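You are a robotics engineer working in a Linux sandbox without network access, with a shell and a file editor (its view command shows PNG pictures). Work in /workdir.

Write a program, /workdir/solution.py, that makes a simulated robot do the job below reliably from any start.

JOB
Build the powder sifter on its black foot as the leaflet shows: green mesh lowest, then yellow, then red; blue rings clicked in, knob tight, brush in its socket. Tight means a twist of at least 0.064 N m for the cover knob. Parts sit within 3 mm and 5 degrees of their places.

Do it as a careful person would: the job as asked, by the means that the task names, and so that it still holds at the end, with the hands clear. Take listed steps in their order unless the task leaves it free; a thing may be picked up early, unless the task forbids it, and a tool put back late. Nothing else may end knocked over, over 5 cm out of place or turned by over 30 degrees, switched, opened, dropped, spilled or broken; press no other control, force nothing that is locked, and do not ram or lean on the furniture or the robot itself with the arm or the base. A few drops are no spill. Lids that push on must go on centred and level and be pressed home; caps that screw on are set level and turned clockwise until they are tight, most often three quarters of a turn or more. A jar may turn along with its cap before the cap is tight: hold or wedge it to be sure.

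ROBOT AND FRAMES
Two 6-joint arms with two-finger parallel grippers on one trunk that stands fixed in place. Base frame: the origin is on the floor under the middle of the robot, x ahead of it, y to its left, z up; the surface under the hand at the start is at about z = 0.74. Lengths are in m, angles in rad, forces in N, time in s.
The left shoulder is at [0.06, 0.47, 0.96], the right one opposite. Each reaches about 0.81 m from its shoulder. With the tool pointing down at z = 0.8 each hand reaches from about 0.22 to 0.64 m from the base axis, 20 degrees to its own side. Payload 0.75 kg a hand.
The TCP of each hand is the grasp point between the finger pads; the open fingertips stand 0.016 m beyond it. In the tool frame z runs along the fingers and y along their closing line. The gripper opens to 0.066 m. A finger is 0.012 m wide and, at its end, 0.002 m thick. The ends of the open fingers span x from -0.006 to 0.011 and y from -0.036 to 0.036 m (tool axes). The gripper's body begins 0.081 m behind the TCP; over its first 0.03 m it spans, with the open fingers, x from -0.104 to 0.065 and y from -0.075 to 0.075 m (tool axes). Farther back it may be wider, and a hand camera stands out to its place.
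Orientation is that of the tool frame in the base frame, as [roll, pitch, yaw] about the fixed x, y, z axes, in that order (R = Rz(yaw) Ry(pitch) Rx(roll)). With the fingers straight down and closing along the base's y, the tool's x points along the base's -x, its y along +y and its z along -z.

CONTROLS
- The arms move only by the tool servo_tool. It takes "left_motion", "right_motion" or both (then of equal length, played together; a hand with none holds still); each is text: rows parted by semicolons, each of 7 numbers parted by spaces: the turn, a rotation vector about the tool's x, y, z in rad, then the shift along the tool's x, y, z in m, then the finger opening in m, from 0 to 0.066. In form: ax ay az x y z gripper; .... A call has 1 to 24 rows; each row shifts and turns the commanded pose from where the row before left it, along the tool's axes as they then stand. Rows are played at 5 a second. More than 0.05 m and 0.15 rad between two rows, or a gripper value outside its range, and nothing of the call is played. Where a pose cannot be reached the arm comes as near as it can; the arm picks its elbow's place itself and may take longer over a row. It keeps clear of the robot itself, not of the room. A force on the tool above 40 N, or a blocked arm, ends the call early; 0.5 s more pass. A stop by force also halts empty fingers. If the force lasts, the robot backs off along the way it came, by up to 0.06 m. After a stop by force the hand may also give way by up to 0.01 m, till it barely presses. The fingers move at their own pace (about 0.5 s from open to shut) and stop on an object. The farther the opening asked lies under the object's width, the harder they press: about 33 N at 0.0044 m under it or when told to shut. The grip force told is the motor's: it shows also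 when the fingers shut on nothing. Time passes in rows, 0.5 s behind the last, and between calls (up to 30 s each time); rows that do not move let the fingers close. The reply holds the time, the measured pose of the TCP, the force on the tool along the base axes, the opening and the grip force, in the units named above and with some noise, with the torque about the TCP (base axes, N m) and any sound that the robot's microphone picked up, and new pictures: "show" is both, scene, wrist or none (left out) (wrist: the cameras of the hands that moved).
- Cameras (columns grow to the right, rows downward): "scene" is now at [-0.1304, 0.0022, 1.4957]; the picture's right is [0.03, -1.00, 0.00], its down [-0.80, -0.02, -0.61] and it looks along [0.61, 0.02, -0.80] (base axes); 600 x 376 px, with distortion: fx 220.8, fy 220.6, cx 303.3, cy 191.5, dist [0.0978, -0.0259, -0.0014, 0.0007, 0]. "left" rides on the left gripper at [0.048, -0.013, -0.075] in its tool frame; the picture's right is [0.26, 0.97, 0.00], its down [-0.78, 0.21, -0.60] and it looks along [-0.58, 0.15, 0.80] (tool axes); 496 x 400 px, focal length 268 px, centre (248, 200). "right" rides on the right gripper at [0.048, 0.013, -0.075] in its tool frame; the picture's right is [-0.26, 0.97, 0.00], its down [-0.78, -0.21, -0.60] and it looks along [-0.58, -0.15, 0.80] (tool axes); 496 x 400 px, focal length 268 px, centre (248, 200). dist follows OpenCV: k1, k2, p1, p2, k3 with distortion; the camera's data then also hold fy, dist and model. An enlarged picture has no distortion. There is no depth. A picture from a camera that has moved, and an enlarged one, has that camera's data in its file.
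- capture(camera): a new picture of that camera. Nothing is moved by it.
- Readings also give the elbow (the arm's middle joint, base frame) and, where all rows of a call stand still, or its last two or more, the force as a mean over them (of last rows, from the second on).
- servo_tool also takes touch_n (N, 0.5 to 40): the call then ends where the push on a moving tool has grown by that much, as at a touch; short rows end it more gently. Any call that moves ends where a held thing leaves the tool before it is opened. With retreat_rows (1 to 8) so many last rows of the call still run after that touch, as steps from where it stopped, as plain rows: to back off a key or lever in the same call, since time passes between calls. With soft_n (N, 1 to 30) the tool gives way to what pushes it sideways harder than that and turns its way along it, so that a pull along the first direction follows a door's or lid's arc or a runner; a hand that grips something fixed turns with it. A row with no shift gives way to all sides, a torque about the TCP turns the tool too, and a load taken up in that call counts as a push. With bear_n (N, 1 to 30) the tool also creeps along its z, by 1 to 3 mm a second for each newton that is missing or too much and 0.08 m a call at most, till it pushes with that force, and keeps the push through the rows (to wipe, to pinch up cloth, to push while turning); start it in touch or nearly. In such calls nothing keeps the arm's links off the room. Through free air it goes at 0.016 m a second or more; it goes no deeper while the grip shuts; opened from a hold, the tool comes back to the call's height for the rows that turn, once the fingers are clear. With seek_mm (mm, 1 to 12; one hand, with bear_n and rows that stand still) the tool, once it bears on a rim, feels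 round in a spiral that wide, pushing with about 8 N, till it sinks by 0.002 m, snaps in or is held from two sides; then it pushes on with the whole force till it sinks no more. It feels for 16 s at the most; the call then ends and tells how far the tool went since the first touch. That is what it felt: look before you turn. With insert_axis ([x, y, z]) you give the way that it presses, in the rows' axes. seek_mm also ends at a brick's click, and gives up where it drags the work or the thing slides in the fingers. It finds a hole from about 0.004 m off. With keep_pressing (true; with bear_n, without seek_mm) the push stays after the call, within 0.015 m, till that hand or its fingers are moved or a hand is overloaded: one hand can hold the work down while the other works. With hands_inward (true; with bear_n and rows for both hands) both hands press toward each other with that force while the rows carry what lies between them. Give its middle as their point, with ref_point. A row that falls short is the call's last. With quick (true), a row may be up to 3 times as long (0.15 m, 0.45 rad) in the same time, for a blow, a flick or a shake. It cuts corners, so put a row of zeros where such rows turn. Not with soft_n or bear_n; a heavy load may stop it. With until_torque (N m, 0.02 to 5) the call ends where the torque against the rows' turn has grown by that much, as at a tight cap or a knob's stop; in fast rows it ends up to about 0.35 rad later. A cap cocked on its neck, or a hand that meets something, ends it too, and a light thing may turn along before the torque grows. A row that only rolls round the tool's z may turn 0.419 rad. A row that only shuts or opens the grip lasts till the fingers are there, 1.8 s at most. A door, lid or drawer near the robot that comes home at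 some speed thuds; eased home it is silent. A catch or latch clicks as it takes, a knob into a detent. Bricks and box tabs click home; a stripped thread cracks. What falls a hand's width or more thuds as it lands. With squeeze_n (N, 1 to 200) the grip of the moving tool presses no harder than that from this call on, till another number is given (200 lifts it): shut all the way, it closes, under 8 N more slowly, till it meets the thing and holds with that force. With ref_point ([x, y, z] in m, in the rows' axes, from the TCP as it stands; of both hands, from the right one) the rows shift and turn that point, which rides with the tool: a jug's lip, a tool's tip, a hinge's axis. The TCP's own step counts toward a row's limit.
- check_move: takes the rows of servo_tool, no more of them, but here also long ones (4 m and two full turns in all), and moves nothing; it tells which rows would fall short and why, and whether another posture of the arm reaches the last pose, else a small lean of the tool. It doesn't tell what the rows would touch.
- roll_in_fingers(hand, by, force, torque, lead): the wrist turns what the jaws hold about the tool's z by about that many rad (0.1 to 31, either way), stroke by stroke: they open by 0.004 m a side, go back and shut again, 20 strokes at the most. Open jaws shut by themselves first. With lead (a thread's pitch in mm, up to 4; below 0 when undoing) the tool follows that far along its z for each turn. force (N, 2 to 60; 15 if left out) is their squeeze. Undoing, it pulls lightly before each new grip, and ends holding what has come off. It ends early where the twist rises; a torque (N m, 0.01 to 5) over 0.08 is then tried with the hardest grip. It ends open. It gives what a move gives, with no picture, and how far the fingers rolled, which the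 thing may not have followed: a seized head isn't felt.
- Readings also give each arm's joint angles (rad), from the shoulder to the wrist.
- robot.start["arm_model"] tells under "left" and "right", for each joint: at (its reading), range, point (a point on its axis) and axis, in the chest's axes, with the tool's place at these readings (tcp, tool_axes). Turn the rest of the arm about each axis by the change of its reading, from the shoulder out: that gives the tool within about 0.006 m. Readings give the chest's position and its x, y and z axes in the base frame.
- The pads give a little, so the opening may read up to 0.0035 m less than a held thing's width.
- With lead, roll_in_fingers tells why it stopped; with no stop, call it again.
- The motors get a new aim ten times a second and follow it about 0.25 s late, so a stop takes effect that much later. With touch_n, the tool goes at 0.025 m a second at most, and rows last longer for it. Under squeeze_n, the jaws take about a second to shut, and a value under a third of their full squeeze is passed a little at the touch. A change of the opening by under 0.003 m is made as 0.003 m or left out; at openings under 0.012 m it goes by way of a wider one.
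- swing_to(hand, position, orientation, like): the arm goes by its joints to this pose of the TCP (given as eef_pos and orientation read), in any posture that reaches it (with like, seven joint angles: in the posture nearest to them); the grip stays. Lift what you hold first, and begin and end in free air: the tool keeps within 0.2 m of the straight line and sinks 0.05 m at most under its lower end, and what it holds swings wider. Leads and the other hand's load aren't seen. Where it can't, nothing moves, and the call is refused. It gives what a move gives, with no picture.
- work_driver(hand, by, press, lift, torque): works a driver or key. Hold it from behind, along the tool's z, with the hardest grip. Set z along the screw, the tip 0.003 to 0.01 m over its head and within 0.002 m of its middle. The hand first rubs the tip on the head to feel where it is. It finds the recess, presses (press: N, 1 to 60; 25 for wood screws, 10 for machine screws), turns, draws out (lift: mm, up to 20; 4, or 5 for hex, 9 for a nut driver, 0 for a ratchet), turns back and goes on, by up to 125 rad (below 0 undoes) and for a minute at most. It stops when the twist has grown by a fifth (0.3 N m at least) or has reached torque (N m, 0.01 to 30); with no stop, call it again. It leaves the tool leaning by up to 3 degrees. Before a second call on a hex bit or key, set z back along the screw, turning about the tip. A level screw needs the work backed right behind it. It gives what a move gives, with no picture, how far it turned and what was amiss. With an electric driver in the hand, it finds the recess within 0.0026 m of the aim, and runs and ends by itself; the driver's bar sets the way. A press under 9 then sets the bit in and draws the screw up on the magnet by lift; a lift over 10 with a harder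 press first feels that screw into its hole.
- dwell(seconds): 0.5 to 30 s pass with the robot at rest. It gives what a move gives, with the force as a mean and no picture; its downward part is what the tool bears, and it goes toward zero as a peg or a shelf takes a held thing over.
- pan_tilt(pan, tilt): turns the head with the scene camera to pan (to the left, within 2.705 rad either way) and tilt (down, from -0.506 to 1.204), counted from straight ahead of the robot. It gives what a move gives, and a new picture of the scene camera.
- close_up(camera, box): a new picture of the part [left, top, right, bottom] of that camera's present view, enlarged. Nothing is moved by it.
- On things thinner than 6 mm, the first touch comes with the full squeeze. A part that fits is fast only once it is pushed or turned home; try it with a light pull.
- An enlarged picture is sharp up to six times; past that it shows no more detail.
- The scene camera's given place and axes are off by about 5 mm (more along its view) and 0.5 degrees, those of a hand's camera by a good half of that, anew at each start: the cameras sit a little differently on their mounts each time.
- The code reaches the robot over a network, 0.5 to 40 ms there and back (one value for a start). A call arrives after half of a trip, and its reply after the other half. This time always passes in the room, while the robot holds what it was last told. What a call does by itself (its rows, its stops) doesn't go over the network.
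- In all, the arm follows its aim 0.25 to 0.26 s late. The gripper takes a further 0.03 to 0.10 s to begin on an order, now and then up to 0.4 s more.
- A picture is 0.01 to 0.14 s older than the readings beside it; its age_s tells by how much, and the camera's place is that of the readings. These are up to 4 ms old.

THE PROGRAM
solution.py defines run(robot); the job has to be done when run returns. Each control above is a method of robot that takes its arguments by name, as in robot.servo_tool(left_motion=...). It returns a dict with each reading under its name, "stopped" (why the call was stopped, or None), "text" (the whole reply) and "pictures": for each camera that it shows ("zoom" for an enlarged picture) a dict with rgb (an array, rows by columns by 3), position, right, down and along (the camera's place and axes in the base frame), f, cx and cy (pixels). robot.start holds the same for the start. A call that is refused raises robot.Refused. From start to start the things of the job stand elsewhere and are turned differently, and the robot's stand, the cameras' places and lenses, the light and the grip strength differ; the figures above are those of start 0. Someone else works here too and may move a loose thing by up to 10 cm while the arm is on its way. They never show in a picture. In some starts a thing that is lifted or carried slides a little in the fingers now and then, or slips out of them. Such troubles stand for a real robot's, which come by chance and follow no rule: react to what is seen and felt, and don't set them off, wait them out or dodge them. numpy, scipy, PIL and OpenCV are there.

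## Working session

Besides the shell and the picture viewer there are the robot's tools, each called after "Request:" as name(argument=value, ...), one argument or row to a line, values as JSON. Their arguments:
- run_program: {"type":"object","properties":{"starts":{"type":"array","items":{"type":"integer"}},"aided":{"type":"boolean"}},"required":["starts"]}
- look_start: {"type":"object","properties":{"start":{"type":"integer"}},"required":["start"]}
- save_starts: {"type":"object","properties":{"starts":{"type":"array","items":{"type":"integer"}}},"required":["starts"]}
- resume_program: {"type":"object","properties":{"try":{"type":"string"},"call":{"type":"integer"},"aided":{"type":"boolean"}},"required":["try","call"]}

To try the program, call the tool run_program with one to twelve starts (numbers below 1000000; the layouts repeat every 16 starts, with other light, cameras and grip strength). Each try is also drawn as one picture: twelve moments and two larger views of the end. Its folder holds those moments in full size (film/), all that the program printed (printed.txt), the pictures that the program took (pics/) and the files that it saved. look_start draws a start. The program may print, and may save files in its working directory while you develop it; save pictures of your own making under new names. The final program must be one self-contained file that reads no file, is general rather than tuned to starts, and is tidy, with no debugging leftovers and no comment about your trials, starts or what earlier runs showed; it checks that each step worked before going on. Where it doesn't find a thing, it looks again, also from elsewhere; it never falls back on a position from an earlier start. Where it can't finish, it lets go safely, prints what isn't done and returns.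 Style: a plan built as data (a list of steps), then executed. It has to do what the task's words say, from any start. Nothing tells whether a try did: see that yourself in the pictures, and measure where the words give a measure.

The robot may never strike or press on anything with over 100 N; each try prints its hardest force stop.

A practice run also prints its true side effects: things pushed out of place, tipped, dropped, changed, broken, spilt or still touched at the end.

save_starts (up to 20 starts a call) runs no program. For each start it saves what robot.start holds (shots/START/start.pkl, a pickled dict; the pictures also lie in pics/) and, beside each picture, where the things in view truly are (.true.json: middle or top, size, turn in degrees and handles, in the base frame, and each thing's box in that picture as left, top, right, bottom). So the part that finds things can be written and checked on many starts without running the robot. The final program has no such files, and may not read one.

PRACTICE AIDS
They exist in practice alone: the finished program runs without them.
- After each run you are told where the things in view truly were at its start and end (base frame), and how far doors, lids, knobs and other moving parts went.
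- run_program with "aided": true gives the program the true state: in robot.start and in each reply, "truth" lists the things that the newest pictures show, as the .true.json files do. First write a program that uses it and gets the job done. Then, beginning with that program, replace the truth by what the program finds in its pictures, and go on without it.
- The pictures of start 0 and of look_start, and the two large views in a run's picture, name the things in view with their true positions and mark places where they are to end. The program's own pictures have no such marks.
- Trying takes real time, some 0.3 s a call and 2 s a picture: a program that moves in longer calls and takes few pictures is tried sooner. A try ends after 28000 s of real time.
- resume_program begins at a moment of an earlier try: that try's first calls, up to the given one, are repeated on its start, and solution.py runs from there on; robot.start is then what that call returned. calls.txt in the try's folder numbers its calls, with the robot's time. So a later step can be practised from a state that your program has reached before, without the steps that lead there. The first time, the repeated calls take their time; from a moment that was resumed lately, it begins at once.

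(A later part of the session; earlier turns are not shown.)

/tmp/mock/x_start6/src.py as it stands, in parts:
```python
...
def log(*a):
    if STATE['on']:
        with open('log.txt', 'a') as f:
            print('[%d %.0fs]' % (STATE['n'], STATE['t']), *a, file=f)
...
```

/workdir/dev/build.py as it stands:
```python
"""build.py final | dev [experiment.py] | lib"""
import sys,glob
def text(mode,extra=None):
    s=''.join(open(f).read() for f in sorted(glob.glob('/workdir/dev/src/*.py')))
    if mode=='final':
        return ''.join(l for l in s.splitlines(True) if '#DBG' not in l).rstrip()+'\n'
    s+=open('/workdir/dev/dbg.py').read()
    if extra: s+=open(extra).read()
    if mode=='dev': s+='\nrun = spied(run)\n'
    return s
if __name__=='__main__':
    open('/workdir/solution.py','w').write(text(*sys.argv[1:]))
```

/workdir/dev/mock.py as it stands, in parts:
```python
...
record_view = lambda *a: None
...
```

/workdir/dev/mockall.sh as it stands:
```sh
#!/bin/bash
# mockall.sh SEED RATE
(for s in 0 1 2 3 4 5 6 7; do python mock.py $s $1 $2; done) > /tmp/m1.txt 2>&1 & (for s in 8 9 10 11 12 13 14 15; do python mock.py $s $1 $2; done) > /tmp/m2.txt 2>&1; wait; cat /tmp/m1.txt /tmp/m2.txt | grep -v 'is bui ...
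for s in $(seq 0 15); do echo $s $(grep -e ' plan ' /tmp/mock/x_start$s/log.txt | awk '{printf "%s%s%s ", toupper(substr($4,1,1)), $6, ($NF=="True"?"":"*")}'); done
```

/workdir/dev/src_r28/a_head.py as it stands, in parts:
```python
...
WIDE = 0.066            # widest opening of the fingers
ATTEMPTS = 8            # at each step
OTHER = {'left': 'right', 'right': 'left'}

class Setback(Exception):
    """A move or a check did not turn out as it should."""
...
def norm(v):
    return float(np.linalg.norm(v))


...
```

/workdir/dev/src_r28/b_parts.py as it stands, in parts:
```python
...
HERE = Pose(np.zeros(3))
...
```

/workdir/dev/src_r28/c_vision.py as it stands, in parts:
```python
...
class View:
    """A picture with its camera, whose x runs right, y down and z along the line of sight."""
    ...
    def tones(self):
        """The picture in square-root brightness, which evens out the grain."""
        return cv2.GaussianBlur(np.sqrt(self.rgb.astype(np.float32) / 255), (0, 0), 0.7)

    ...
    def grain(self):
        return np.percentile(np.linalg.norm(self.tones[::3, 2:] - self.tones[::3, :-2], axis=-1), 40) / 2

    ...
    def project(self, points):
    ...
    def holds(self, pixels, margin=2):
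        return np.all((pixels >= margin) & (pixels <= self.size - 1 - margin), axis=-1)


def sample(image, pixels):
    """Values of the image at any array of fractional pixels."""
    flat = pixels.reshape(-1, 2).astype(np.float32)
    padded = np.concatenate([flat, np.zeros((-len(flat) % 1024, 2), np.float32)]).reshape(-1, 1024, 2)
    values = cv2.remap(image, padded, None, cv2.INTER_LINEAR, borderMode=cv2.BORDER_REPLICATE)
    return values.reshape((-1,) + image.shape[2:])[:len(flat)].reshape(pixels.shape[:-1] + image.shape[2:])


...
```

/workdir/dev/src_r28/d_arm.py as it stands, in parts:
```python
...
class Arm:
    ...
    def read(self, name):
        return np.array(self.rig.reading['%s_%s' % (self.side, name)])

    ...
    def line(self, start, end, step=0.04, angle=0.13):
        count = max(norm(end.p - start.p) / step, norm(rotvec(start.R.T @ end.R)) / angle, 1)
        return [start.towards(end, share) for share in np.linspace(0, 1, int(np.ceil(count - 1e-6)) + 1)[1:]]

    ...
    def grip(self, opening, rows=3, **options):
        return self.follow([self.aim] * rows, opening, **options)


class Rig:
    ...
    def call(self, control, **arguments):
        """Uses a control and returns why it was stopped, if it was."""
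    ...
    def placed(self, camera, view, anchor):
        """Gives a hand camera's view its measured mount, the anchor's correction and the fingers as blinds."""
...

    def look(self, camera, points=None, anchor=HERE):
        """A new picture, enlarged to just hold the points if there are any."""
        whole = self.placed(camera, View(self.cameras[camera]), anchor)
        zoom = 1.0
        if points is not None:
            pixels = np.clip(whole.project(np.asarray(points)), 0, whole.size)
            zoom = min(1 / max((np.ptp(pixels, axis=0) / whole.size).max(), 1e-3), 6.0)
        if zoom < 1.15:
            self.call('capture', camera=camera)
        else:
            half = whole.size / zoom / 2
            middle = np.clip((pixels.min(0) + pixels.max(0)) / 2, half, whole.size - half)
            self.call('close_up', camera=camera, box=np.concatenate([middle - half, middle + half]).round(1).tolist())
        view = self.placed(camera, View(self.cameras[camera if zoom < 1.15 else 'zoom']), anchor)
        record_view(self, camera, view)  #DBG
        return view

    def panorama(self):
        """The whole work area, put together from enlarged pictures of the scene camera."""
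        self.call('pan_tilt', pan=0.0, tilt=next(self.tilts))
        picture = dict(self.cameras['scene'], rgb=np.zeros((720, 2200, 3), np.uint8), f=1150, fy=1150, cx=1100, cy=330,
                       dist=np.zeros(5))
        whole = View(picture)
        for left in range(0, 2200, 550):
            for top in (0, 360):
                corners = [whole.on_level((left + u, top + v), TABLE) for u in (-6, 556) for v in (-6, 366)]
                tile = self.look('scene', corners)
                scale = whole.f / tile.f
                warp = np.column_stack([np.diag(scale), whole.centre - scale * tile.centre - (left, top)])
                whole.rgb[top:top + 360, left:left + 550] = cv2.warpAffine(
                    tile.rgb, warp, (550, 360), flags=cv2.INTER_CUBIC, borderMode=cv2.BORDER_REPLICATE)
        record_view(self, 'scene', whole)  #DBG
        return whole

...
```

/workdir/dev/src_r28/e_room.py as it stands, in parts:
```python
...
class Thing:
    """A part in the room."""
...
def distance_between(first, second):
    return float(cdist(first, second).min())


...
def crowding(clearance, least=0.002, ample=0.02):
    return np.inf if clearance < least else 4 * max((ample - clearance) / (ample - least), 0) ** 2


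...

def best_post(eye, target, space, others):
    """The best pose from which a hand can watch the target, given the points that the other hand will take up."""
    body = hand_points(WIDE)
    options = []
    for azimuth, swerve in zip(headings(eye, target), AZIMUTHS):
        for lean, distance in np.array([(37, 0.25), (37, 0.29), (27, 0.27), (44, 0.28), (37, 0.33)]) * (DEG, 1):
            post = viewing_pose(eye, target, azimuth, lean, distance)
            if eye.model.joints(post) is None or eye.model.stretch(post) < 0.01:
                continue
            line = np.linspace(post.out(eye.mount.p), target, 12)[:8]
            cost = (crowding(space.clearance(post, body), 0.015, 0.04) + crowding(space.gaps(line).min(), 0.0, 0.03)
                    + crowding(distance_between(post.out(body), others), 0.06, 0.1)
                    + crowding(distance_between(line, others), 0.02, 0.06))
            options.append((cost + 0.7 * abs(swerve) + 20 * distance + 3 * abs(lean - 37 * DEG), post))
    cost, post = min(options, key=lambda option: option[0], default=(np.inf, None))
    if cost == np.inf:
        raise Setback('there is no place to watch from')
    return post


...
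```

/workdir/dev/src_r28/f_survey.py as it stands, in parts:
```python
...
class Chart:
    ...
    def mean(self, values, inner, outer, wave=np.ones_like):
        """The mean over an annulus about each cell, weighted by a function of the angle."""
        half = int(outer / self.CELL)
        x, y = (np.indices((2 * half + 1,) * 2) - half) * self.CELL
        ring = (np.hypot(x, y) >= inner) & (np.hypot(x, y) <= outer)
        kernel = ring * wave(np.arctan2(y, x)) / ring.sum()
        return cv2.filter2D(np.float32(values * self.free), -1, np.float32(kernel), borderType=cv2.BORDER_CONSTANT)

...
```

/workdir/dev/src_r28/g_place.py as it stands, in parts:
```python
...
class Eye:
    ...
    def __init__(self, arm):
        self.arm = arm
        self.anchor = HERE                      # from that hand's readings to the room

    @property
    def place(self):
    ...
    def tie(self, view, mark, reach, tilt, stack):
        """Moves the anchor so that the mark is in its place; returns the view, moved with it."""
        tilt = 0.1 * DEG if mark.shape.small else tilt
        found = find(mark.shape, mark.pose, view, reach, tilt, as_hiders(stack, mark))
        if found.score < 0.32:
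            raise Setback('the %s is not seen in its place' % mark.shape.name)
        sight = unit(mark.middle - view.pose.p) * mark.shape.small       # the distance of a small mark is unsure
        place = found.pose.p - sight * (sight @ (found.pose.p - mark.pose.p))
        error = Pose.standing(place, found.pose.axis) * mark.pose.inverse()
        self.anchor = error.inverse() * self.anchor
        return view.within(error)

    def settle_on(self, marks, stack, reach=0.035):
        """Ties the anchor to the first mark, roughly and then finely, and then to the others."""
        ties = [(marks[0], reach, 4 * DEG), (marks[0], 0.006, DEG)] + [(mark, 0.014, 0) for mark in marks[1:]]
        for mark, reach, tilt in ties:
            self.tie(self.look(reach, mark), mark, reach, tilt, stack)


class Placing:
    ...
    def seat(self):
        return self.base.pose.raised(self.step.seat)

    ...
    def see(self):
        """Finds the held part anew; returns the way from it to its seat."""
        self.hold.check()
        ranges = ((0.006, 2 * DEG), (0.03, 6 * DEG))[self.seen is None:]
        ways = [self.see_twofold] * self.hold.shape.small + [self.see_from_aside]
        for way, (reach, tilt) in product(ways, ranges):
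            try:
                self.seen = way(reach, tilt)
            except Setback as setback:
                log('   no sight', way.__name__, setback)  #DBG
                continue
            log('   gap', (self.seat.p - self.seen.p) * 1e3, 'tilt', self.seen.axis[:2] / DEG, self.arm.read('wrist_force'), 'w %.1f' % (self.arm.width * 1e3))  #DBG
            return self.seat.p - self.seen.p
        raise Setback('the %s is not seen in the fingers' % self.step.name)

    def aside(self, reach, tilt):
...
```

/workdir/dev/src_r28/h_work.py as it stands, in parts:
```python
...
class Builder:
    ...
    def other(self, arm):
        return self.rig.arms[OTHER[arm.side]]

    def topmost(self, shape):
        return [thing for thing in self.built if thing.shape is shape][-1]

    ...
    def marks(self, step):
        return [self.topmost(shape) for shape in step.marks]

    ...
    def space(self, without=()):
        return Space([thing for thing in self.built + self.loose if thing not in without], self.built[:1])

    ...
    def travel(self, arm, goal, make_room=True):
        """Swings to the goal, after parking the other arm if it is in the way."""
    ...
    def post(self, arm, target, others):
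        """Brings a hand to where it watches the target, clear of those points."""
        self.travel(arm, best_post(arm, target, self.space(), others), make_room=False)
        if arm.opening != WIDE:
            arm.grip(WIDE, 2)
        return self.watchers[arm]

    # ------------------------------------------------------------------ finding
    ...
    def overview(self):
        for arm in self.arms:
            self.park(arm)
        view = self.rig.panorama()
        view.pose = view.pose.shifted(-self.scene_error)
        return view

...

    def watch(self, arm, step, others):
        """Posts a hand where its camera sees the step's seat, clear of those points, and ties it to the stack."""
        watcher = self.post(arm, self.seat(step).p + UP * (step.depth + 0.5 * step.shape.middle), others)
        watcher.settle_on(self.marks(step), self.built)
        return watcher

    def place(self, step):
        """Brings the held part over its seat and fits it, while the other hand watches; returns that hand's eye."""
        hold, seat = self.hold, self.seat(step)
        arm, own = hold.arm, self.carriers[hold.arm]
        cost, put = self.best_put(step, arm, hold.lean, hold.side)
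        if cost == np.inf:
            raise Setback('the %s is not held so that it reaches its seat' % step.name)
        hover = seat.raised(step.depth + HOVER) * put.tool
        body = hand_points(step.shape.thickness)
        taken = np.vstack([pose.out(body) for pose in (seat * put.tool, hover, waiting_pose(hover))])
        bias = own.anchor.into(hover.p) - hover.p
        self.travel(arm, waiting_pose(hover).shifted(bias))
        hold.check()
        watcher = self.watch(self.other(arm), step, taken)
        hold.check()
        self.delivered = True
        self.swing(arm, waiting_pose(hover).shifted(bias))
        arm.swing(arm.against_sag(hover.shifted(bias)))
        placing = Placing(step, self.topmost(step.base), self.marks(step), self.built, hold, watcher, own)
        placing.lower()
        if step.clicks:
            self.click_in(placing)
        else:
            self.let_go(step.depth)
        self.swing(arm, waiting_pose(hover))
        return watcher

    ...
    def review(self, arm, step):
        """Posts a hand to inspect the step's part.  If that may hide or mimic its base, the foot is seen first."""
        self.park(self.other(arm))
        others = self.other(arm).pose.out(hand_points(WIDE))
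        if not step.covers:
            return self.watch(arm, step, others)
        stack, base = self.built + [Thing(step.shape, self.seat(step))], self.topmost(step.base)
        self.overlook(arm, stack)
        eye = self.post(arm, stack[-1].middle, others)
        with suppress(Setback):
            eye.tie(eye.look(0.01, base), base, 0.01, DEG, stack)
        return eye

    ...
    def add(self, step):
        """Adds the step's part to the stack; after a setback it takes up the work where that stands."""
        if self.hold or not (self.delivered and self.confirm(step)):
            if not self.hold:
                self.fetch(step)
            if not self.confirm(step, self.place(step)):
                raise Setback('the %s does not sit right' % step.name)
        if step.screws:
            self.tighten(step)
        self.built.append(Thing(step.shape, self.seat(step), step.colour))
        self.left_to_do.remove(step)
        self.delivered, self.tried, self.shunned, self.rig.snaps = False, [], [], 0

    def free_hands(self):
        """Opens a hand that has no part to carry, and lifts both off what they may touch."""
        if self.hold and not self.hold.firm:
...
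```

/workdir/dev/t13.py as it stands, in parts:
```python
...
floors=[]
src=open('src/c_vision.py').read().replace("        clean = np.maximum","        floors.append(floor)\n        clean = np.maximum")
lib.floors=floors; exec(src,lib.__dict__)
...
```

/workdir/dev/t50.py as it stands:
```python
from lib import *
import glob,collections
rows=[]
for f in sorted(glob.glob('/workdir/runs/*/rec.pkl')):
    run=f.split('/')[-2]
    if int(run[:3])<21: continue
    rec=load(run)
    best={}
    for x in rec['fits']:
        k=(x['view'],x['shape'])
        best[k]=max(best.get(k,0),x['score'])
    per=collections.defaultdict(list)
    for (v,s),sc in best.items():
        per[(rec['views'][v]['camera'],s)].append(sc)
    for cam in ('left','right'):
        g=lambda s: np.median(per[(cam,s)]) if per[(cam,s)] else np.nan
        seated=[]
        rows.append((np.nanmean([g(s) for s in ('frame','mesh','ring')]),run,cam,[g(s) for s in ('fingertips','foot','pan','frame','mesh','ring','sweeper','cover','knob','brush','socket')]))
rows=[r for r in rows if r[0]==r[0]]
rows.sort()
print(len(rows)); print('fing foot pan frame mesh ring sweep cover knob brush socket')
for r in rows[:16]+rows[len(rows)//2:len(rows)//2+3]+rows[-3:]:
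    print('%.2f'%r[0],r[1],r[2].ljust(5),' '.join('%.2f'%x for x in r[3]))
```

```bash
cd /workdir/dev; python - <<'E'
import re
def sub(f,a,b):
    s=open('src/'+f).read(); assert s.count(a)==1,(f,a,s.count(a)); open('src/'+f,'w').write(s.replace(a,b))
s=open('src/d_arm.py').read()
a=s.index('    def look(self, camera, points=None'); b=s.index('    def panorama')
s=s[:a]+'''    def shoot(self, camera, box):
        """A new picture of that box of the camera's view, or of all of it."""
        if box:
            self.call('close_up', camera=camera, box=box)
        else:
            self.call('capture', camera=camera)
        return self.cameras['zoom' if box else camera]

    def look(self, camera, points=None, anchor=HERE):
        """A new view, enlarged to just hold the points if there are any: the mean of a few pictures if they're grainy."""
        box = None if points is None else self.placed(camera, View(self.cameras[camera]), anchor).box_round(points)
        picture = self.shoot(camera, box)
        count = min(round((View(picture).grain / GRAIN) ** 2), 4)
        shots = [picture['rgb']] + [self.shoot(camera, box)['rgb'] for _ in range(count - 1)]
        view = self.placed(camera, View(dict(picture, rgb=np.mean(shots, axis=0).round().astype(np.uint8))), anchor)
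        if len(shots) > 1: log('   grain', camera, len(shots), '%.4f %.4f' % (View(picture).grain, view.grain))  #DBG
        record_view(self, camera, view)  #DBG
        return view

'''+s[b:]
s=s.replace('''"""A new view, enlarged to just hold the points if there are any: the mean of a few pictures if they're grainy."""''','''"""A new view, enlarged to just hold the points if there are any.  Grainy pictures are averaged."""''')
open('src/d_arm.py','w').write(s)
sub('c_vision.py','''        return np.all((pixels >= margin) & (pixels <= self.size - 1 - margin), axis=-1)
''','''        return np.all((pixels >= margin) & (pixels <= self.size - 1 - margin), axis=-1)

    def box_round(self, points):
        """The box to enlarge so that it just holds the points; None if that would gain little."""
        pixels = np.clip(self.project(np.asarray(points)), 0, self.size)
        share = max((np.ptp(pixels, axis=0) / self.size).max(), 1 / 6)
        half = self.size * share / 2
        middle = np.clip((pixels.min(0) + pixels.max(0)) / 2, half, self.size - half)
        return np.concatenate([middle - half, middle + half]).round(1).tolist() if share < 0.87 else None
''')
sub('c_vision.py',"return np.percentile(np.linalg.norm(self.tones[::3, 2:] - self.tones[::3, :-2], axis=-1), 40) / 2","return float(np.percentile(np.linalg.norm(self.tones[::3, 2:] - self.tones[::3, :-2], axis=-1), 40)) / 2")
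sub('a_head.py',"ATTEMPTS = 8            # at each step\n","GRAIN = 0.003           # of a picture in which faint edges show well\nATTEMPTS = 8            # at each step\n")
sub('g_place.py','''        self.anchor = HERE                      # from that hand's readings to the room
''','''        self.anchor = HERE                      # from that hand's readings to the room
        self.blind_spots = []                   # places from which it has looked in vain in this step
''')
sub('g_place.py','''            raise Setback('the %s is not seen in its place' % mark.shape.name)
''','''            self.blind_spots.append(self.place)
            raise Setback('the %s is not seen in its place' % mark.shape.name)
''')
sub('g_place.py','''        raise Setback('the %s is not seen in the fingers' % self.step.name)
''','''        self.watcher.blind_spots.append(self.watcher.place)
        raise Setback('the %s is not seen in the fingers' % self.step.name)
''')
sub('e_room.py','''def best_post(eye, target, space, others):
    """The best pose from which a hand can watch the target, given the points that the other hand will take up."""
''','''def best_post(eye, target, space, others, blind_spots):
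    """The best pose from which a hand can watch the target, given the points that the other hand will take up."""
''')
sub('e_room.py','''                    + crowding(distance_between(line, others), 0.02, 0.06))
''','''                    + crowding(distance_between(line, others), 0.02, 0.06)
                    + sum(max(1 - norm(line[0] - spot) / 0.12, 0) for spot in blind_spots))
''')
sub('h_work.py','''        self.travel(arm, best_post(arm, target, self.space(), others), make_room=False)
        if arm.opening != WIDE:
            arm.grip(WIDE, 2)
        return self.watchers[arm]
''','''        eye = self.watchers[arm]
        self.travel(arm, best_post(arm, target, self.space(), others, eye.blind_spots), make_room=False)
        if arm.opening != WIDE:
            arm.grip(WIDE, 2)
        return eye
''')
sub('h_work.py','def watch(self, arm, step, others):','def watch(self, arm, step, others, stack):')
sub('h_work.py','watcher.settle_on(self.marks(step), self.built)','watcher.settle_on(self.marks(step), stack)')
sub('h_work.py','watcher = self.watch(self.other(arm), step, taken)','watcher = self.watch(self.other(arm), step, taken, self.built)')
sub('h_work.py','''        if not step.covers:
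            return self.watch(arm, step, others)
        stack, base = self.built + [Thing(step.shape, self.seat(step))], self.topmost(step.base)
''','''        stack, base = self.built + [Thing(step.shape, self.seat(step))], self.topmost(step.base)
        if not step.covers:
            return self.watch(arm, step, others, stack)
''')
sub('h_work.py','''        for arm in self.arms:
            if not (seen and step.sits''','''        for arm in sorted(self.arms, key=lambda arm: len(self.watchers[arm].blind_spots)):
            if not (seen and step.sits''')
sub('h_work.py','''        self.delivered, self.tried, self.shunned, self.rig.snaps = False, [], [], 0
''','''        self.delivered, self.tried, self.shunned, self.rig.snaps = False, [], [], 0
        for eye in self.watchers.values():
            eye.blind_spots.clear()
''')
E
diff -r src_r28 src | grep -c '^[<>]'; sed -n 85,150p mock.py; grep -n 'best_post\|\.watch(' *.py src/*.py | grep -v final_
```

```text
66
        for h, m in (('left', left_motion), ('right', right_motion)):
            if not m: continue
            rows = np.array([r.split() for r in m.split(';')], float)
            if len(rows) > 24 or np.linalg.norm(rows[:, :3], axis=1).max() > 0.15 or np.linalg.norm(rows[:, 3:6], axis=1).max() > 0.05: note('BAD ROWS', rows); raise s.Refused('rows')
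            for r in rows:
                s.t += 0.2; s.fingers(h, r[6]); s.set(h, s.aim[h] * Pose(r[3:6], turn(r[:3])))
                if fault(0.01) or (touch_n and s.held[h] and s.held[h][0].pose.p[2] < BOARD): stop = 'force'; s.aim[h] = s.pose[h]; note('stop'); break
        if left_motion and right_motion:
            s.presses += 1
            if s.presses >= 3 and not fault(3) and len(rows) == 4: s.snap, s.presses = True, -1
        s.t += 0.5
        return s.reply(stop)
    def picture(s, camera):
        p = dict(S0['pictures'][camera]); p['true'] = s.true(camera) * s.mount[camera] if camera in OTHER else View(p).pose; return p
    def capture(s, camera): return s.reply(pictures={camera: s.picture(camera)})
    def close_up(s, camera, box): return s.reply(pictures={'zoom': s.picture(camera)})
    def pan_tilt(s, pan, tilt): return s.capture('scene')
    def dwell(s, seconds): s.t += seconds; return s.reply()
_init = View.__init__
def _new(self, picture): _init(self, picture); self.true = picture.get('true')
View.__init__ = _new
Rig.panorama = lambda self: self.look('scene')
Rig.measure_mount = lambda self, arm: None
def seen(view, t):
    p = view.pose * view.true.inverse() * t.pose
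    return Pose.standing(p.p + rng.normal(size=3) * 0.00015, p.axis + rng.normal(size=3) * 0.002)
def find(shape, guess, view, reach, tilt, hiders=()):
    if fault(0.05): raise Setback('out of sight')
    ps = [seen(view, t) for t in parts + stack[:2] if t.shape.name == shape.name]
    p = min(ps, key=lambda p: norm(p.p - guess.p))
    ok = norm(p.p - guess.p) < 1.3 * reach + 0.004 and not fault(0.15)
    r = Fit(guess.turned(swing_between(guess.axis, p.axis), guess.p).shifted(p.p - guess.p) if ok else guess, 0.6 if ok else 0.2, 200)
    log('   fit', shape.name, (r.pose.p - guess.p) * 1e3, r.score); return r
def fit(shape, guess, view, shift, tilt, hiders=()): return find(shape, guess, view, 2 * np.max(shift), tilt)
_fit = fit
def fit(shape, guess, view, shift, tilt, hiders=()): return Fit(guess, 0.3, 100) if np.ndim(shift) == 0 and shift == MM else _fit(shape, guess, view, shift, tilt)
def find_askew(shape, seat, view, hiders): return [find(shape, seat, view, 0.03, 0)]
def search(view, kinds, known):
    kinds, out = list(kinds), []
    for t in parts + stack[:1]:
        if t.kind in kinds and (t not in stack or t.shape is FOOT) and not fault(1) and not any(k.kind == t.kind and norm(k.pose.p - t.pose.p) < 0.04 for k in known):
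            kinds.remove(t.kind); out.append(Thing(t.shape, seen(view, t), t.kind[1]))
    return out
robot = Robot(); t0 = time.time()
run(Spy(robot))
print('start', start, 'seed', seed, 'sim %.0f s real %.0f s' % (robot.t, time.time() - t0), 'stack', len(stack) - 2, 'setbacks', open('log.txt').read().count('SETBACK'), 'bad rows', open('log.txt').read().count('BAD ROWS'))
t10.py:17:            try: post=best_post(eye,seat.p+UP*(step.depth+.5*step.shape.middle),b.space(),taken); e='%.0f'%(azimuth_of(post.R[:,2])/DEG)
src/e_room.py:207:def best_post(eye, target, space, others, blind_spots):
src/h_work.py:81:        self.travel(arm, best_post(arm, target, self.space(), others, eye.blind_spots), make_room=False)
src/h_work.py:319:        watcher = self.watch(self.other(arm), step, taken, self.built)
src/h_work.py:405:            return self.watch(arm, step, others, stack)
```

```bash
cd /workdir/dev; timeout 560 ./mockall.sh 5 0.06 2>&1 | head -24; python build.py dev
```

```text
start 0 seed 5 sim 1271 s real 19 s stack 16 setbacks 7 bad rows 0
start 1 seed 5 sim 1288 s real 14 s stack 16 setbacks 7 bad rows 0
start 2 seed 5 sim 1490 s real 17 s stack 16 setbacks 16 bad rows 0
Stopped, as the knob is not seen on the cover. Not done: knob, brush.
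start 3 seed 5 sim 1248 s real 14 s stack 15 setbacks 11 bad rows 0
start 4 seed 5 sim 1406 s real 15 s stack 16 setbacks 10 bad rows 0
start 5 seed 5 sim 1590 s real 18 s stack 16 setbacks 8 bad rows 0
start 6 seed 5 sim 1458 s real 21 s stack 16 setbacks 10 bad rows 0
start 7 seed 5 sim 1333 s real 15 s stack 16 setbacks 6 bad rows 0
start 8 seed 5 sim 1220 s real 14 s stack 16 setbacks 4 bad rows 0
start 9 seed 5 sim 1311 s real 14 s stack 16 setbacks 8 bad rows 0
start 10 seed 5 sim 1354 s real 16 s stack 16 setbacks 5 bad rows 0
start 11 seed 5 sim 1449 s real 15 s stack 16 setbacks 9 bad rows 0
start 12 seed 5 sim 1525 s real 17 s stack 16 setbacks 9 bad rows 0
start 13 seed 5 sim 1451 s real 14 s stack 16 setbacks 10 bad rows 0
start 14 seed 5 sim 1487 s real 15 s stack 16 setbacks 12 bad rows 0
start 15 seed 5 sim 1513 s real 16 s stack 16 setbacks 11 bad rows 0
0 R36 R0 R12 R0 R12 R12 R22 R30 R30 R12 R0 R22 L22* R12 R12 R12 L22* R12 L22* R12 R22 R30 L41
1 L36 R36 R30 L36 R36 R30 L36 L36 R36 R36 R36 L41 R36 L41 R36 R36 R36 L41 R41 R46 L46 L36
2 L36 R36 R30 R36 R30 L36 R36 L36 R36 R36 R36 L41 L41 R36 R36 R36 L22* L41 R41 L46 R41 L36 L41
3 L36 R36 R30 R36 R30 L36 L41 R36 R36 L41 L41 R36 R41 R36 R36 L46 R41
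4 L36 R30 R36 R36 R30 L36 R30 R36 L41 R36 R36 R41 R36 L41 L41 R36 R36 L41 R41 L46 R41 L36
5 R46 R12 R12 R22 R12 R22 R46 R22 R12 L22* R22 L22* R22 R22 R22 L22* R22 L30* R22 R30 L46
6 L22 R22 L30 R22 R22 R30 L30 L22 L30 R22 R30 R22 R30 L30 R30 R30 R46 L36 R30 L36 R36 L41 R30 L36
```

Request:
run_program(
  starts=[813,511,313,498],
)

```text
start 813: the program ran to its end; ended at 1165 s after 1283 calls; force stops 0; side effects: none; picture: runs/030_start813/film.png
truly, at the start (base frame, m): sifter pan middle [0.6, 0.125, 0.77], turned -90.0 degrees; sifter frame middle [0.343, 0.051, 0.77], turned 56.0 degrees; green fine mesh middle [0.346, -0.099, 0.763], turned -161.0 degrees; lump sweeper middle [0.498, 0.216, 0.759], turned 0.0 degrees; sifter frame middle [0.38, 0.253, 0.77], turned -90.0 degrees; yellow medium mesh middle [0.387, -0.438, 0.763], turned 71.0 degrees; lump sweeper middle [0.531, 0.377, 0.759], turned -137.0 degrees; sifter frame middle [0.398, 0.453, 0.768], turned -21.0 degrees; red coarse mesh middle [0.329, -0.266, 0.763], turned -22.0 degrees; lump sweeper middle [0.453, -0.236, 0.759], turned 7.0 degrees; sifter cover middle [0.6, 0.253, 0.769], turned -90.0 degrees; sieve brush middle [0.6, 0.381, 0.811], turned -90.0 degrees; blue clamp ring middle [0.6, -0.145, 0.762], turned -90.0 degrees; blue clamp ring middle [0.6, -0.273, 0.762], turned -90.0 degrees; blue clamp ring middle [0.652, -0.413, 0.762], turned 63.0 degrees; cover knob middle [0.529, -0.389, 0.761], turned -128.0 degrees
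truly, at the end (base frame, m): sifter pan middle [0.539, -0.009, 0.784], turned -161.0 degrees; sifter frame middle [0.54, -0.009, 0.856], turned 59.0 degrees; sifter frame middle [0.539, -0.008, 0.814], turned -39.0 degrees; sifter frame middle [0.54, -0.009, 0.898], turned 148.0 degrees; sifter cover middle [0.541, -0.009, 0.938], turned 120.0 degrees; sieve brush middle [0.456, -0.009, 0.825], turned -1.0 degrees; blue clamp ring middle [0.54, -0.009, 0.876], turned -116.0 degrees; blue clamp ring middle [0.539, -0.008, 0.834], turned -33.0 degrees; blue clamp ring middle [0.54, -0.009, 0.918], turned 83.0 degrees; cover knob middle [0.541, -0.009, 0.953], turned 108.0 degrees
The sifter is built.

start 511: the program ran to its end; ended at 1162 s after 1189 calls; force stops 0; side effects: none; picture: runs/030_start511/film.png
truly, at the start (base frame, m): sifter pan middle [0.376, 0.118, 0.77], turned -1.0 degrees; sifter frame middle [0.354, -0.014, 0.77], turned 101.0 degrees; green fine mesh middle [0.38, -0.145, 0.763], turned -90.0 degrees; lump sweeper middle [0.492, 0.413, 0.759], turned 110.0 degrees; sifter frame middle [0.595, 0.148, 0.77], turned 105.0 degrees; yellow medium mesh middle [0.353, -0.437, 0.763], turned -168.0 degrees; lump sweeper middle [0.446, 0.289, 0.759], turned 131.0 degrees; sifter frame middle [0.356, 0.403, 0.77], turned -8.0 degrees; red coarse mesh middle [0.38, -0.273, 0.763], turned -90.0 degrees; lump sweeper middle [0.539, -0.43, 0.759], turned 36.0 degrees; sifter cover middle [0.654, 0.298, 0.769], turned 86.0 degrees; sieve brush middle [0.6, 0.381, 0.811], turned -90.0 degrees; blue clamp ring middle [0.6, -0.145, 0.762], turned -90.0 degrees; blue clamp ring middle [0.6, -0.273, 0.762], turned -90.0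 degrees; blue clamp ring middle [0.67, -0.445, 0.757], turned 58.0 degrees; cover knob middle [0.49, -0.287, 0.761], turned 32.0 degrees
truly, at the end (base frame, m): sifter pan middle [0.54, -0.011, 0.784], turned -7.0 degrees; sifter frame middle [0.539, -0.009, 0.814], turned 152.0 degrees; sifter frame middle [0.539, -0.01, 0.856], turned 22.0 degrees; sifter frame middle [0.539, -0.01, 0.898], turned -87.0 degrees; sifter cover middle [0.539, -0.009, 0.938], turned -151.0 degrees; sieve brush middle [0.456, -0.009, 0.825], turned -9.0 degrees; blue clamp ring middle [0.539, -0.01, 0.876], turned -105.0 degrees; blue clamp ring middle [0.539, -0.009, 0.834], turned -67.0 degrees; blue clamp ring middle [0.539, -0.01, 0.918], turned 63.0 degrees; cover knob middle [0.539, -0.009, 0.953], turned 175.0 degrees
The sifter is built.

start 313: the program ran to its end; ended at 1272 s after 1212 calls; force stops 0; side effects: none; picture: runs/030_start313/film.png
truly, at the start (base frame, m): sifter pan middle [0.6, 0.075, 0.77], turned -90.0 degrees; sifter frame middle [0.354, 0.009, 0.77], turned 170.0 degrees; green fine mesh middle [0.38, -0.195, 0.763], turned -90.0 degrees; lump sweeper middle [0.476, 0.136, 0.759], turned 5.0 degrees; sifter frame middle [0.38, 0.203, 0.77], turned -90.0 degrees; yellow medium mesh middle [0.368, -0.501, 0.763], turned 24.0 degrees; lump sweeper middle [0.518, 0.31, 0.759], turned 33.0 degrees; sifter frame middle [0.38, 0.331, 0.77], turned -90.0 degrees; red coarse mesh middle [0.37, -0.343, 0.763], turned 19.0 degrees; lump sweeper middle [0.476, -0.483, 0.759], turned 171.0 degrees; sifter cover middle [0.6, 0.203, 0.769], turned -90.0 degrees; sieve brush middle [0.6, 0.331, 0.811], turned -90.0 degrees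; blue clamp ring middle [0.6, -0.195, 0.762], turned -90.0 degrees; blue clamp ring middle [0.6, -0.323, 0.762], turned -90.0 degrees; blue clamp ring middle [0.615, -0.513, 0.761], turned 175.0 degrees; cover knob middle [0.381, -0.11, 0.761], turned -121.0 degrees
truly, at the end (base frame, m): sifter pan middle [0.539, -0.061, 0.784], turned -139.0 degrees; sifter frame middle [0.538, -0.06, 0.814], turned 179.0 degrees; sifter frame middle [0.539, -0.06, 0.898], turned -48.0 degrees; sifter frame middle [0.538, -0.061, 0.856], turned -124.0 degrees; sifter cover middle [0.539, -0.061, 0.938], turned 128.0 degrees; sieve brush middle [0.455, -0.06, 0.825], turned -11.0 degrees; blue clamp ring middle [0.538, -0.06, 0.834], turned -51.0 degrees; blue clamp ring middle [0.539, -0.06, 0.918], turned -45.0 degrees; blue clamp ring middle [0.538, -0.061, 0.876], turned -114.0 degrees; cover knob middle [0.539, -0.061, 0.953], turned 9.0 degrees
The sifter is built.

start 498: the program ran to its end; ended at 1203 s after 1009 calls; force stops 1, the hardest at 40 N; side effects: none; picture: runs/030_start498/film.png
truly, at the start (base frame, m): sifter pan middle [0.6, 0.125, 0.77], turned -90.0 degrees; sifter frame middle [0.334, 0.093, 0.77], turned 35.0 degrees; green fine mesh middle [0.341, -0.091, 0.763], turned -59.0 degrees; lump sweeper middle [0.666, 0.438, 0.757], turned -151.0 degrees; sifter frame middle [0.38, 0.253, 0.77], turned -90.0 degrees; yellow medium mesh middle [0.369, -0.45, 0.763], turned 85.0 degrees; lump sweeper middle [0.483, 0.44, 0.759], turned 110.0 degrees; sifter frame middle [0.346, 0.448, 0.766], turned -98.0 degrees; red coarse mesh middle [0.348, -0.234, 0.763], turned 136.0 degrees; lump sweeper middle [0.489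, -0.184, 0.759], turned 81.0 degrees; sifter cover middle [0.495, 0.269, 0.769], turned 179.0 degrees; sieve brush middle [0.6, 0.381, 0.811], turned -90.0 degrees; blue clamp ring middle [0.6, -0.145, 0.762], turned -90.0 degrees; blue clamp ring middle [0.6, -0.273, 0.762], turned -90.0 degrees; blue clamp ring middle [0.591, -0.416, 0.762], turned 163.0 degrees; cover knob middle [0.474, -0.375, 0.761], turned 31.0 degrees
truly, at the end (base frame, m): sifter pan middle [0.539, -0.01, 0.784], turned -123.0 degrees; sifter frame middle [0.539, -0.01, 0.814], turned 19.0 degrees; sifter frame middle [0.539, -0.01, 0.856], turned -60.0 degrees; sifter frame middle [0.539, -0.011, 0.898], turned -14.0 degrees; sifter cover middle [0.539, -0.011, 0.938], turned -95.0 degrees; sieve brush middle [0.455, -0.01, 0.825], turned -11.0 degrees; blue clamp ring middle [0.539, -0.011, 0.918], turned 174.0 degrees; blue clamp ring middle [0.539, -0.01, 0.876], turned -70.0 degrees; blue clamp ring middle [0.539, -0.01, 0.834], turned 104.0 degrees; cover knob middle [0.539, -0.011, 0.953], turned 167.0 degrees
The sifter is built.
```

```bash
cd /workdir/dev; sed -i "s/if int(run\[:3\])<21: continue/if int(run[:3])<int(sys.argv[1]): continue/" t50.py; python t50.py 29 | head -12; for s in 813 511 313 498; do echo == $s; grep -e SETBACK -e 'real time' -e REFUSED -e TIGHT ../runs/030_start$s/log.txt | cut -c1-150; grep ' grain ' ../runs/030_start$s/log.txt | awk '{k=$4" "$5; n[k]++; a[k]+=$6; b[k]+=$7} END{for(k in n) printf "%s: %d %.4f->%.4f; ", k, n[k], a[k]/n[k], b[k]/n[k]; print ""}'; grep SEATED ../runs/030_start$s/log.txt | awk '{printf "%s %.2f ", $4, $NF} END{print ""}'; done; grep -n TEXT ../runs/030_start498/log.txt | grep -i -e stop -e force | cut -c1-260 | head
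```

```text
10
fing foot pan frame mesh ring sweep cover knob brush socket
0.41 029_start813 left  0.82 0.31 0.42 0.40 0.38 0.46 0.43 0.39 0.45 0.34 0.41
0.47 030_start813 left  0.85 0.41 0.52 0.45 0.46 0.52 0.54 0.39 0.37 0.47 0.44
0.49 030_start313 left  0.85 0.43 0.48 0.46 0.49 0.52 0.47 0.44 0.41 0.45 0.46
0.51 030_start511 left  0.85 0.45 0.51 0.46 0.51 0.55 0.56 0.43 0.39 0.48 0.51
0.56 029_start813 right 0.91 0.45 0.62 0.57 0.53 0.58 0.59 0.55 0.53 0.57 0.58
0.62 030_start813 right 0.92 0.47 0.63 0.60 0.60 0.65 0.63 0.53 0.55 0.61 0.58
0.62 030_start313 right 0.95 0.60 0.73 0.68 0.49 0.69 0.61 0.60 0.61 0.63 0.68
0.63 030_start498 right 0.95 0.53 0.69 0.64 0.56 0.68 0.63 0.58 0.54 0.67 0.67
0.66 030_start511 right 0.93 0.56 0.69 0.64 0.64 0.69 0.63 0.61 0.59 0.66 0.69
0.68 030_start498 left  0.95 0.65 0.73 0.69 0.66 0.71 0.63 0.61 0.51 0.61 0.68
== 813
[629 516s] REFUSED swing_to it found no way there; nothing moved
[630 516s] REFUSED swing_to it found no way there; nothing moved
[633 518s] REFUSED swing_to it found no way there; nothing moved
[671 545s]    TIGHT route right clear 20 wanted 24
[1283 1165s] real time 2880
right 3: 7 0.0050->0.0035; right 4: 14 0.0064->0.0041; left 2: 59 0.0044->0.0035; left 3: 43 0.0052->0.0036; left 4: 22 0.0062->0.0038; right 2: 74 0.0041->0.0033; 
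pan 0.62 frame 0.58 mesh 0.39 ring 0.57 sweeper 0.62 frame 0.49 mesh 0.55 ring 0.57 sweeper 0.56 frame 0.61 mesh 0.40 ring 0.57 sweeper 0.64 cover 0.51 knob 0.39 brush 0.62 
== 511
[40 40s] SETBACK the right arm was stopped on its way
[54 53s] SETBACK the pan is not where it was
[563 496s] REFUSED swing_to it found no way there; nothing moved
[564 496s] REFUSED swing_to it found no way there; nothing moved
[1189 1162s] real time 2820
left 2: 64 0.0043->0.0034; left 3: 47 0.0051->0.0035; left 4: 16 0.0068->0.0042; right 2: 6 0.0039->0.0035; 
pan 0.51 frame 0.50 mesh 0.43 ring 0.62 sweeper 0.51 frame 0.66 mesh 0.63 ring 0.61 sweeper 0.70 frame 0.62 mesh 0.47 ring 0.61 sweeper 0.66 cover 0.54 knob 0.46 brush 0.66 
== 313
[343 309s] REFUSED swing_to it found no way there; nothing moved
[345 310s] REFUSED swing_to it found no way there; nothing moved
[489 459s] REFUSED swing_to it found no way there; nothing moved
[550 507s] REFUSED swing_to it found no way there; nothing moved
[1212 1272s] real time 3120
left 2: 94 0.0042->0.0034; left 3: 18 0.0050->0.0034; left 4: 16 0.0066->0.0041; right 2: 15 0.0040->0.0036; 
pan 0.69 frame 0.42 mesh 0.43 ring 0.59 sweeper 0.47 frame 0.68 mesh 0.58 ring 0.59 sweeper 0.67 frame 0.67 mesh 0.46 ring 0.62 sweeper 0.51 cover 0.47 knob 0.44 brush 0.62 
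== 498
[540 622s] SETBACK the left arm was stopped on its way
[1009 1203s] real time 2864
left 2: 1 0.0039->0.0033; right 2: 13 0.0040->0.0035; 
pan 0.63 frame 0.69 mesh 0.59 ring 0.76 sweeper 0.65 frame 0.64 mesh 0.76 ring 0.76 sweeper 0.64 frame 0.66 mesh 0.67 ring 0.77 sweeper 0.71 cover 0.57 knob 0.59 brush 0.67 brush 0.70 
809:[540 622s]    TEXT servo_tool ['heard: pop', 'stopped in row 7 (left hand): the force on the tool passed its limit at 40 N (the readings are from after the stop); the commanded pose is now the measured one']
```

```bash
cd /workdir/runs; grep 'real time' 029_start813/log.txt 024_start511/log.txt; grep -v -e ' option ' 030_start498/log.txt | awk -F'[][ ]' '$2>=528 && $2<=572' | cut -c1-210; echo ======; grep -v -e ' option ' -e 'fit#' 030_start511/log.txt | awk -F'[][ ]' '$2>=30 && $2<=56' | cut -c1-260; grep -c 'heard: pop' 02[1-4]*/log.txt 03*/log.txt | grep -v ':0'
```

```text
029_start813/log.txt:[1112 1317s] real time 2975
024_start511/log.txt:[1011 1197s] real time 2885
[528 608s]    at grasp [-1.7609  0.0588 -0.6263] [2.  0.3 3.4]
[529 610s]    width 0.02
[534 617s]    fit#480 v207 ring p [ 0.5359 -0.0146  0.9068] d [-0.2  0.8 -0. ] ax [0.3 0.2] sc 0.68 n 477
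[534 617s]    fit#481 v207 ring p [0.5061 0.0121 0.9369] d [-6.3  1.8 -4.2] ax [-0.7  0.8] sc 0.18 n 469
[534 617s]    fit#482 v207 ring p [ 0.5715 -0.0444  0.8801] d [ 3.6 -5.7  3. ] ax [1.2 4.6] sc 0.18 n 429
[535 617s]    fit#483 v208 ring p [ 0.5401 -0.0145  0.9093] d [-0.  -0.3  0.2] ax [-0.   0.1] sc 0.65 n 567
[538 620s]    fit#484 v209 sweeper p [0.0027 0.0003 0.0011] d [2.7 0.3 1.1] ax [-15.   -0.7] sc 0.65 n 74
[538 620s]    fit#485 v209 ring p [ 0.543  -0.0153  0.9089] d [ 2.8 -1.2 -0.2] ax [-0.2 -0. ] sc 0.82 n 413
[538 620s]    fit#486 v209 ring p [ 0.543  -0.0153  0.9089] d [-0.5  1.6 -6.1] ax [-0.2 -0. ] sc 0.82 n 413
[538 620s]    fit#487 v209 ring p [ 0.543  -0.0153  0.9089] d [ -4.4   3.4 -11.8] ax [-0.2 -0. ] sc 0.82 n 413
[538 620s]    fit#488 v209 mesh p [ 0.5397 -0.0148  0.9043] d [-0.4 -0.6 -0.1] ax [ 0. -0.] sc 0.60 n 119
[539 620s]    fit#489 v210 sweeper p [ 0.539  -0.0148  0.9661] d [-1.   1.5 -1.2] ax [-12.2  12. ] sc 0.55 n 158
[539 620s]    fit#490 v210 sweeper p [ 0.5394 -0.0106  0.9643] d [-5.4  7.5  0.4] ax [-12.2  11.9] sc 0.56 n 152
[539 620s]    fit#491 v210 sweeper p [ 0.5399 -0.0194  0.9693] d [-5.9  0.7  9.4] ax [-10.1  13.9] sc 0.29 n 156
[539 620s]    twofold [ 0.3091  1.6547 -0.8856] [-2.4874 -1.1846]
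[539 620s]    gap [  1.0346   1.8778 -58.5631] tilt [-9.707  13.2192] [-9.3  9.6 -1.3] w 19.7
[540 622s]    TEXT servo_tool ['heard: pop', 'stopped in row 7 (left hand): the force on the tool passed its limit at 40 N (the readings are from after the stop); the commanded pose is now the measured one']
[540 622s] SETBACK the left arm was stopped on its way
[544 626s]    fit#492 v211 ring p [ 0.5431 -0.0168  0.9089] d [-0.2 -1.5  1.1] ax [-0.1 -0.1] sc 0.69 n 554
[544 626s]    fit#493 v211 ring p [ 0.5428 -0.0164  0.8665] d [ -0.8  18.2 -13.9] ax [-0.6  0.8] sc 0.49 n 220
[544 626s]    fit#494 v211 ring p [0.5139 0.0075 0.9338] d [-3.7 -1.7 -6.5] ax [-6.   6.1] sc 0.15 n 495
[545 626s]    fit#495 v212 ring p [ 0.5401 -0.0145  0.9093] d [-0.1 -0.3  0.2] ax [0.  0.1] sc 0.66 n 568
[548 629s]    fit#496 v213 sweeper p [0.0003 0.0005 0.0014] d [0.3 0.5 1.4] ax [-0.5 -1.6] sc 0.69 n 64
[548 629s]    fit#497 v213 ring p [ 0.5426 -0.0173  0.9086] d [ 3.  -2.1 -0.7] ax [-0.  0.] sc 0.81 n 417
[548 629s]    fit#498 v213 ring p [ 0.5426 -0.0173  0.9086] d [ 0.3  1.6 -6.8] ax [-0.  0.] sc 0.81 n 417
[548 629s]    fit#499 v213 ring p [ 0.5507 -0.01    0.9114] d [ -7.1   0.9 -14.7] ax [9.  1.5] sc 0.35 n 437
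[548 629s]    fit#500 v213 mesh p [ 0.5408 -0.0149  0.9044] d [ 1.  -0.3 -0. ] ax [ 0. -0.] sc 0.59 n 123
[549 629s]    fit#501 v214 sweeper p [ 0.5359 -0.0111  0.9661] d [ 0.2  2.1 -1. ] ax [-1.   1.4] sc 0.63 n 161
[549 629s]    fit#502 v214 sweeper p [ 0.5359 -0.0111  0.9661] d [-3.5  2.3 -1. ] ax [-1.   1.4] sc 0.63 n 161
[549 629s]    fit#503 v214 sweeper p [ 0.5359 -0.0111  0.9661] d [-3.7  4.6  3.9] ax [-1.   1.4] sc 0.63 n 161
[549 629s]    twofold [-0.8889  2.4723 -0.3016] [-0.9701 -1.1613]
[549 629s]    gap [  4.6887  -2.0331 -58.5165] tilt [-0.0066  2.5158] [-9.4 10.2 -1.6] w 19.7
[551 633s]    fit#504 v215 sweeper p [0.0005 0.0007 0.0013] d [0.5 0.7 1.3] ax [-1.1 -2.2] sc 0.66 n 86
[551 633s]    fit#505 v215 ring p [ 0.5386 -0.0143  0.9095] d [-0.4  0.7  1.1] ax [ 0.1 -0.1] sc 0.68 n 466
[551 633s]    fit#506 v215 mesh p [ 0.5411 -0.015   0.9042] d [ 0.6 -0.3 -0.2] ax [-0.  0.] sc 0.67 n 173
[552 633s]    fit#507 v216 sweeper p [ 0.5453 -0.0096  0.9401] d [ 0.2  2.8 -1.8] ax [-1.4 -1. ] sc 0.63 n 167
[552 633s]    fit#508 v216 sweeper p [ 0.5453 -0.0097  0.9401] d [-0.3 -1.3 -8.9] ax [-1.3 -1. ] sc 0.64 n 167
[552 633s]    fit#509 v216 sweeper p [ 0.5453 -0.0096  0.9401] d [-3.3  6.8  4.3] ax [-1.4 -1. ] sc 0.63 n 167
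[552 633s]    twofold [-1.6218  3.1037 -1.5337] [ 0.3384 -1.5691]
[552 633s]    gap [ -4.5089  -3.031  -33.4998] tilt [-1.6645  0.5934] [-2.   2.8  1.3] w 19.7
[554 636s]    fit#510 v217 sweeper p [0.0002 0.0006 0.0014] d [0.2 0.6 1.4] ax [-1.  -2.2] sc 0.65 n 89
[554 636s]    fit#511 v217 ring p [ 0.5382 -0.0136  0.91  ] d [-0.9  1.5  1.7] ax [-0.   0.1] sc 0.72 n 439
[554 636s]    fit#512 v217 mesh p [ 0.5411 -0.015   0.9042] d [ 0.3 -0.1 -0.2] ax [-0.  0.] sc 0.67 n 160
[556 636s]    grain right 2 0.0038 0.0034
[556 636s]    fit#513 v218 sweeper p [ 0.5408 -0.0121  0.9286] d [ 0.2  2.8 -1.3] ax [ 0.7 -1.6] sc 0.64 n 167
[556 636s]    fit#514 v218 sweeper p [ 0.5408 -0.0121  0.9286] d [-0.8 -1.5 -8.1] ax [ 0.7 -1.6] sc 0.64 n 167
[556 636s]    fit#515 v218 sweeper p [ 0.5291 -0.0145  0.9235] d [-2.9  3.6 -0.5] ax [ 3.4 -1.7] sc 0.20 n 165
[556 636s]    twofold [-1.006   3.0245 -1.1694] [ 0.3981 -1.4769]
[556 636s]    gap [  0.3018  -0.703  -21.7564] tilt [ 0.2688 -0.0927] [ 1.5 -1.3  4.1] w 19.7
[558 638s]    fit#516 v219 sweeper p [0.0005 0.0006 0.0014] d [0.5 0.6 1.4] ax [-0.9 -1.5] sc 0.63 n 86
[558 638s]    fit#517 v219 ring p [ 0.5388 -0.0142  0.9092] d [-0.3  0.9  0.9] ax [0. 0.] sc 0.69 n 404
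[558 638s]    fit#518 v219 mesh p [ 0.5409 -0.0148  0.9042] d [-0.1  0.2 -0.2] ax [ 0. -0.] sc 0.47 n 108
[560 638s]    grain right 2 0.0043 0.0038
[560 638s]    fit#519 v220 sweeper p [ 0.5399 -0.0125  0.9193] d [ 0.3  2.  -1.4] ax [ 0.8 -1.5] sc 0.66 n 167
[560 638s]    fit#520 v220 sweeper p [ 0.5523 -0.0201  0.9156] d [4.3 0.2 2.2] ax [-0.1  0.2] sc 0.19 n 167
[560 638s]    fit#521 v220 sweeper p [ 0.5395 -0.0189  0.9111] d [ 2.2  0.3 -2.7] ax [-0.  -1.6] sc 0.26 n 129
[560 638s]    twofold [-1.3165  2.6198 -0.6646] [-0.0652 -1.7897]
[560 638s]    gap [  1.057   -0.7205 -12.1456] tilt [0.8296 0.3352] [ 1.7 -0.2  4. ] w 19.7
[562 640s]    fit#522 v221 sweeper p [0.0011 0.0007 0.0013] d [1.1 0.7 1.3] ax [-1.3 -2.1] sc 0.69 n 84
[562 640s]    fit#523 v221 ring p [ 0.5383 -0.0134  0.9098] d [-0.8  1.8  1.6] ax [ 0. -0.] sc 0.75 n 365
[562 640s]    fit#524 v221 mesh p [ 0.5405 -0.0144  0.9044] d [-0.4  0.4 -0. ] ax [-0.  0.] sc 0.57 n 70
[564 640s]    grain right 2 0.0040 0.0035
[564 640s]    fit#525 v222 sweeper p [ 0.5406 -0.0133  0.9123] d [ 0.6  2.1 -1.1] ax [ 0.8 -1.6] sc 0.65 n 167
[564 640s]    fit#526 v222 sweeper p [ 0.5401 -0.0233  0.9017] d [ 2.4 -3.2 -4.9] ax [-0.4 -0.2] sc 0.23 n 123
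[564 640s]    fit#527 v222 sweeper p [ 0.5482 -0.0225  0.9028] d [-1.  -1.5 -3.9] ax [-0.6 -0.7] sc 0.16 n 150
[564 640s]    twofold [-1.6755  2.8033 -0.3683] [ 0.6071 -1.6362]
[564 640s]    gap [ 0.1226  0.1785 -5.0656] tilt [0.2351 0.0562] [ 0.7 -1.2  3.1] w 19.7
[569 645s]    grain right 2 0.0039 0.0034
[569 645s]    fit#528 v223 sweeper p [ 0.54   -0.0139  0.9081] d [-0.1  0.6 -0.3] ax [ 0. -1.] sc 0.61 n 204
[569 645s]    fit#529 v223 sweeper p [ 0.5499 -0.01    0.9124] d [-0.   1.3 -1.3] ax [2.5 3. ] sc 0.23 n 215
[569 645s]    fit#530 v223 sweeper p [ 0.5398 -0.0156  0.9092] d [ 4.  -6.7 -6.3] ax [ 0.1 -0.4] sc 0.71 n 170
[569 645s] SEATED sweeper [-0.8466 -0.9775  0.8343] [ 0.1103 -0.3862] least 0.40 0.7104934545993729
[569 645s] STEP cover
[569 645s] choice 1.2042771838760875
[569 645s] plan left lean 46 [0.4959 0.2654 0.7523] True
[572 648s]    fit#531 v224 cover p [0.5014 0.2694 0.7576] d [1.7 1.7 0.1] ax [-0.9 -2.8] sc 0.61 n 256
[572 648s]    fit#532 v224 cover p [0.4799 0.2718 0.7408] d [3.6 6.7 4.8] ax [1.9 5.3] sc 0.11 n 259
[572 648s]    fit#533 v224 cover p [0.4983 0.2794 0.7571] d [  5.8 -13.2 -15.6] ax [-3.8  5.5] sc 0.21 n 258
======
[31 28s]    miss [ 2.9439 -0.8008 -2.6034] q [ 1.044  0.908  1.03  -0.187  0.691  0.442]
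[33 32s]    miss [1.1101 0.0781 1.0478] q [ 1.038  0.923  1.007 -0.175  0.712  0.422]
[36 34s]    at grasp [-1.3168 -1.7977 -1.9035] [ -5.8 -11.4   3.6]
[37 35s]    width 0.0026
[40 40s]    TEXT swing_to ['stopped (right hand): the held thing left the tool; the commanded pose is now the measured one']
[40 40s] SETBACK the right arm was stopped on its way
[51 44s] choice 2.376737898196182
[51 44s] plan right lean 30 [ 0.4704 -0.0172  0.7552] True
[54 53s] SETBACK the pan is not where it was
030_start498/log.txt:1
```

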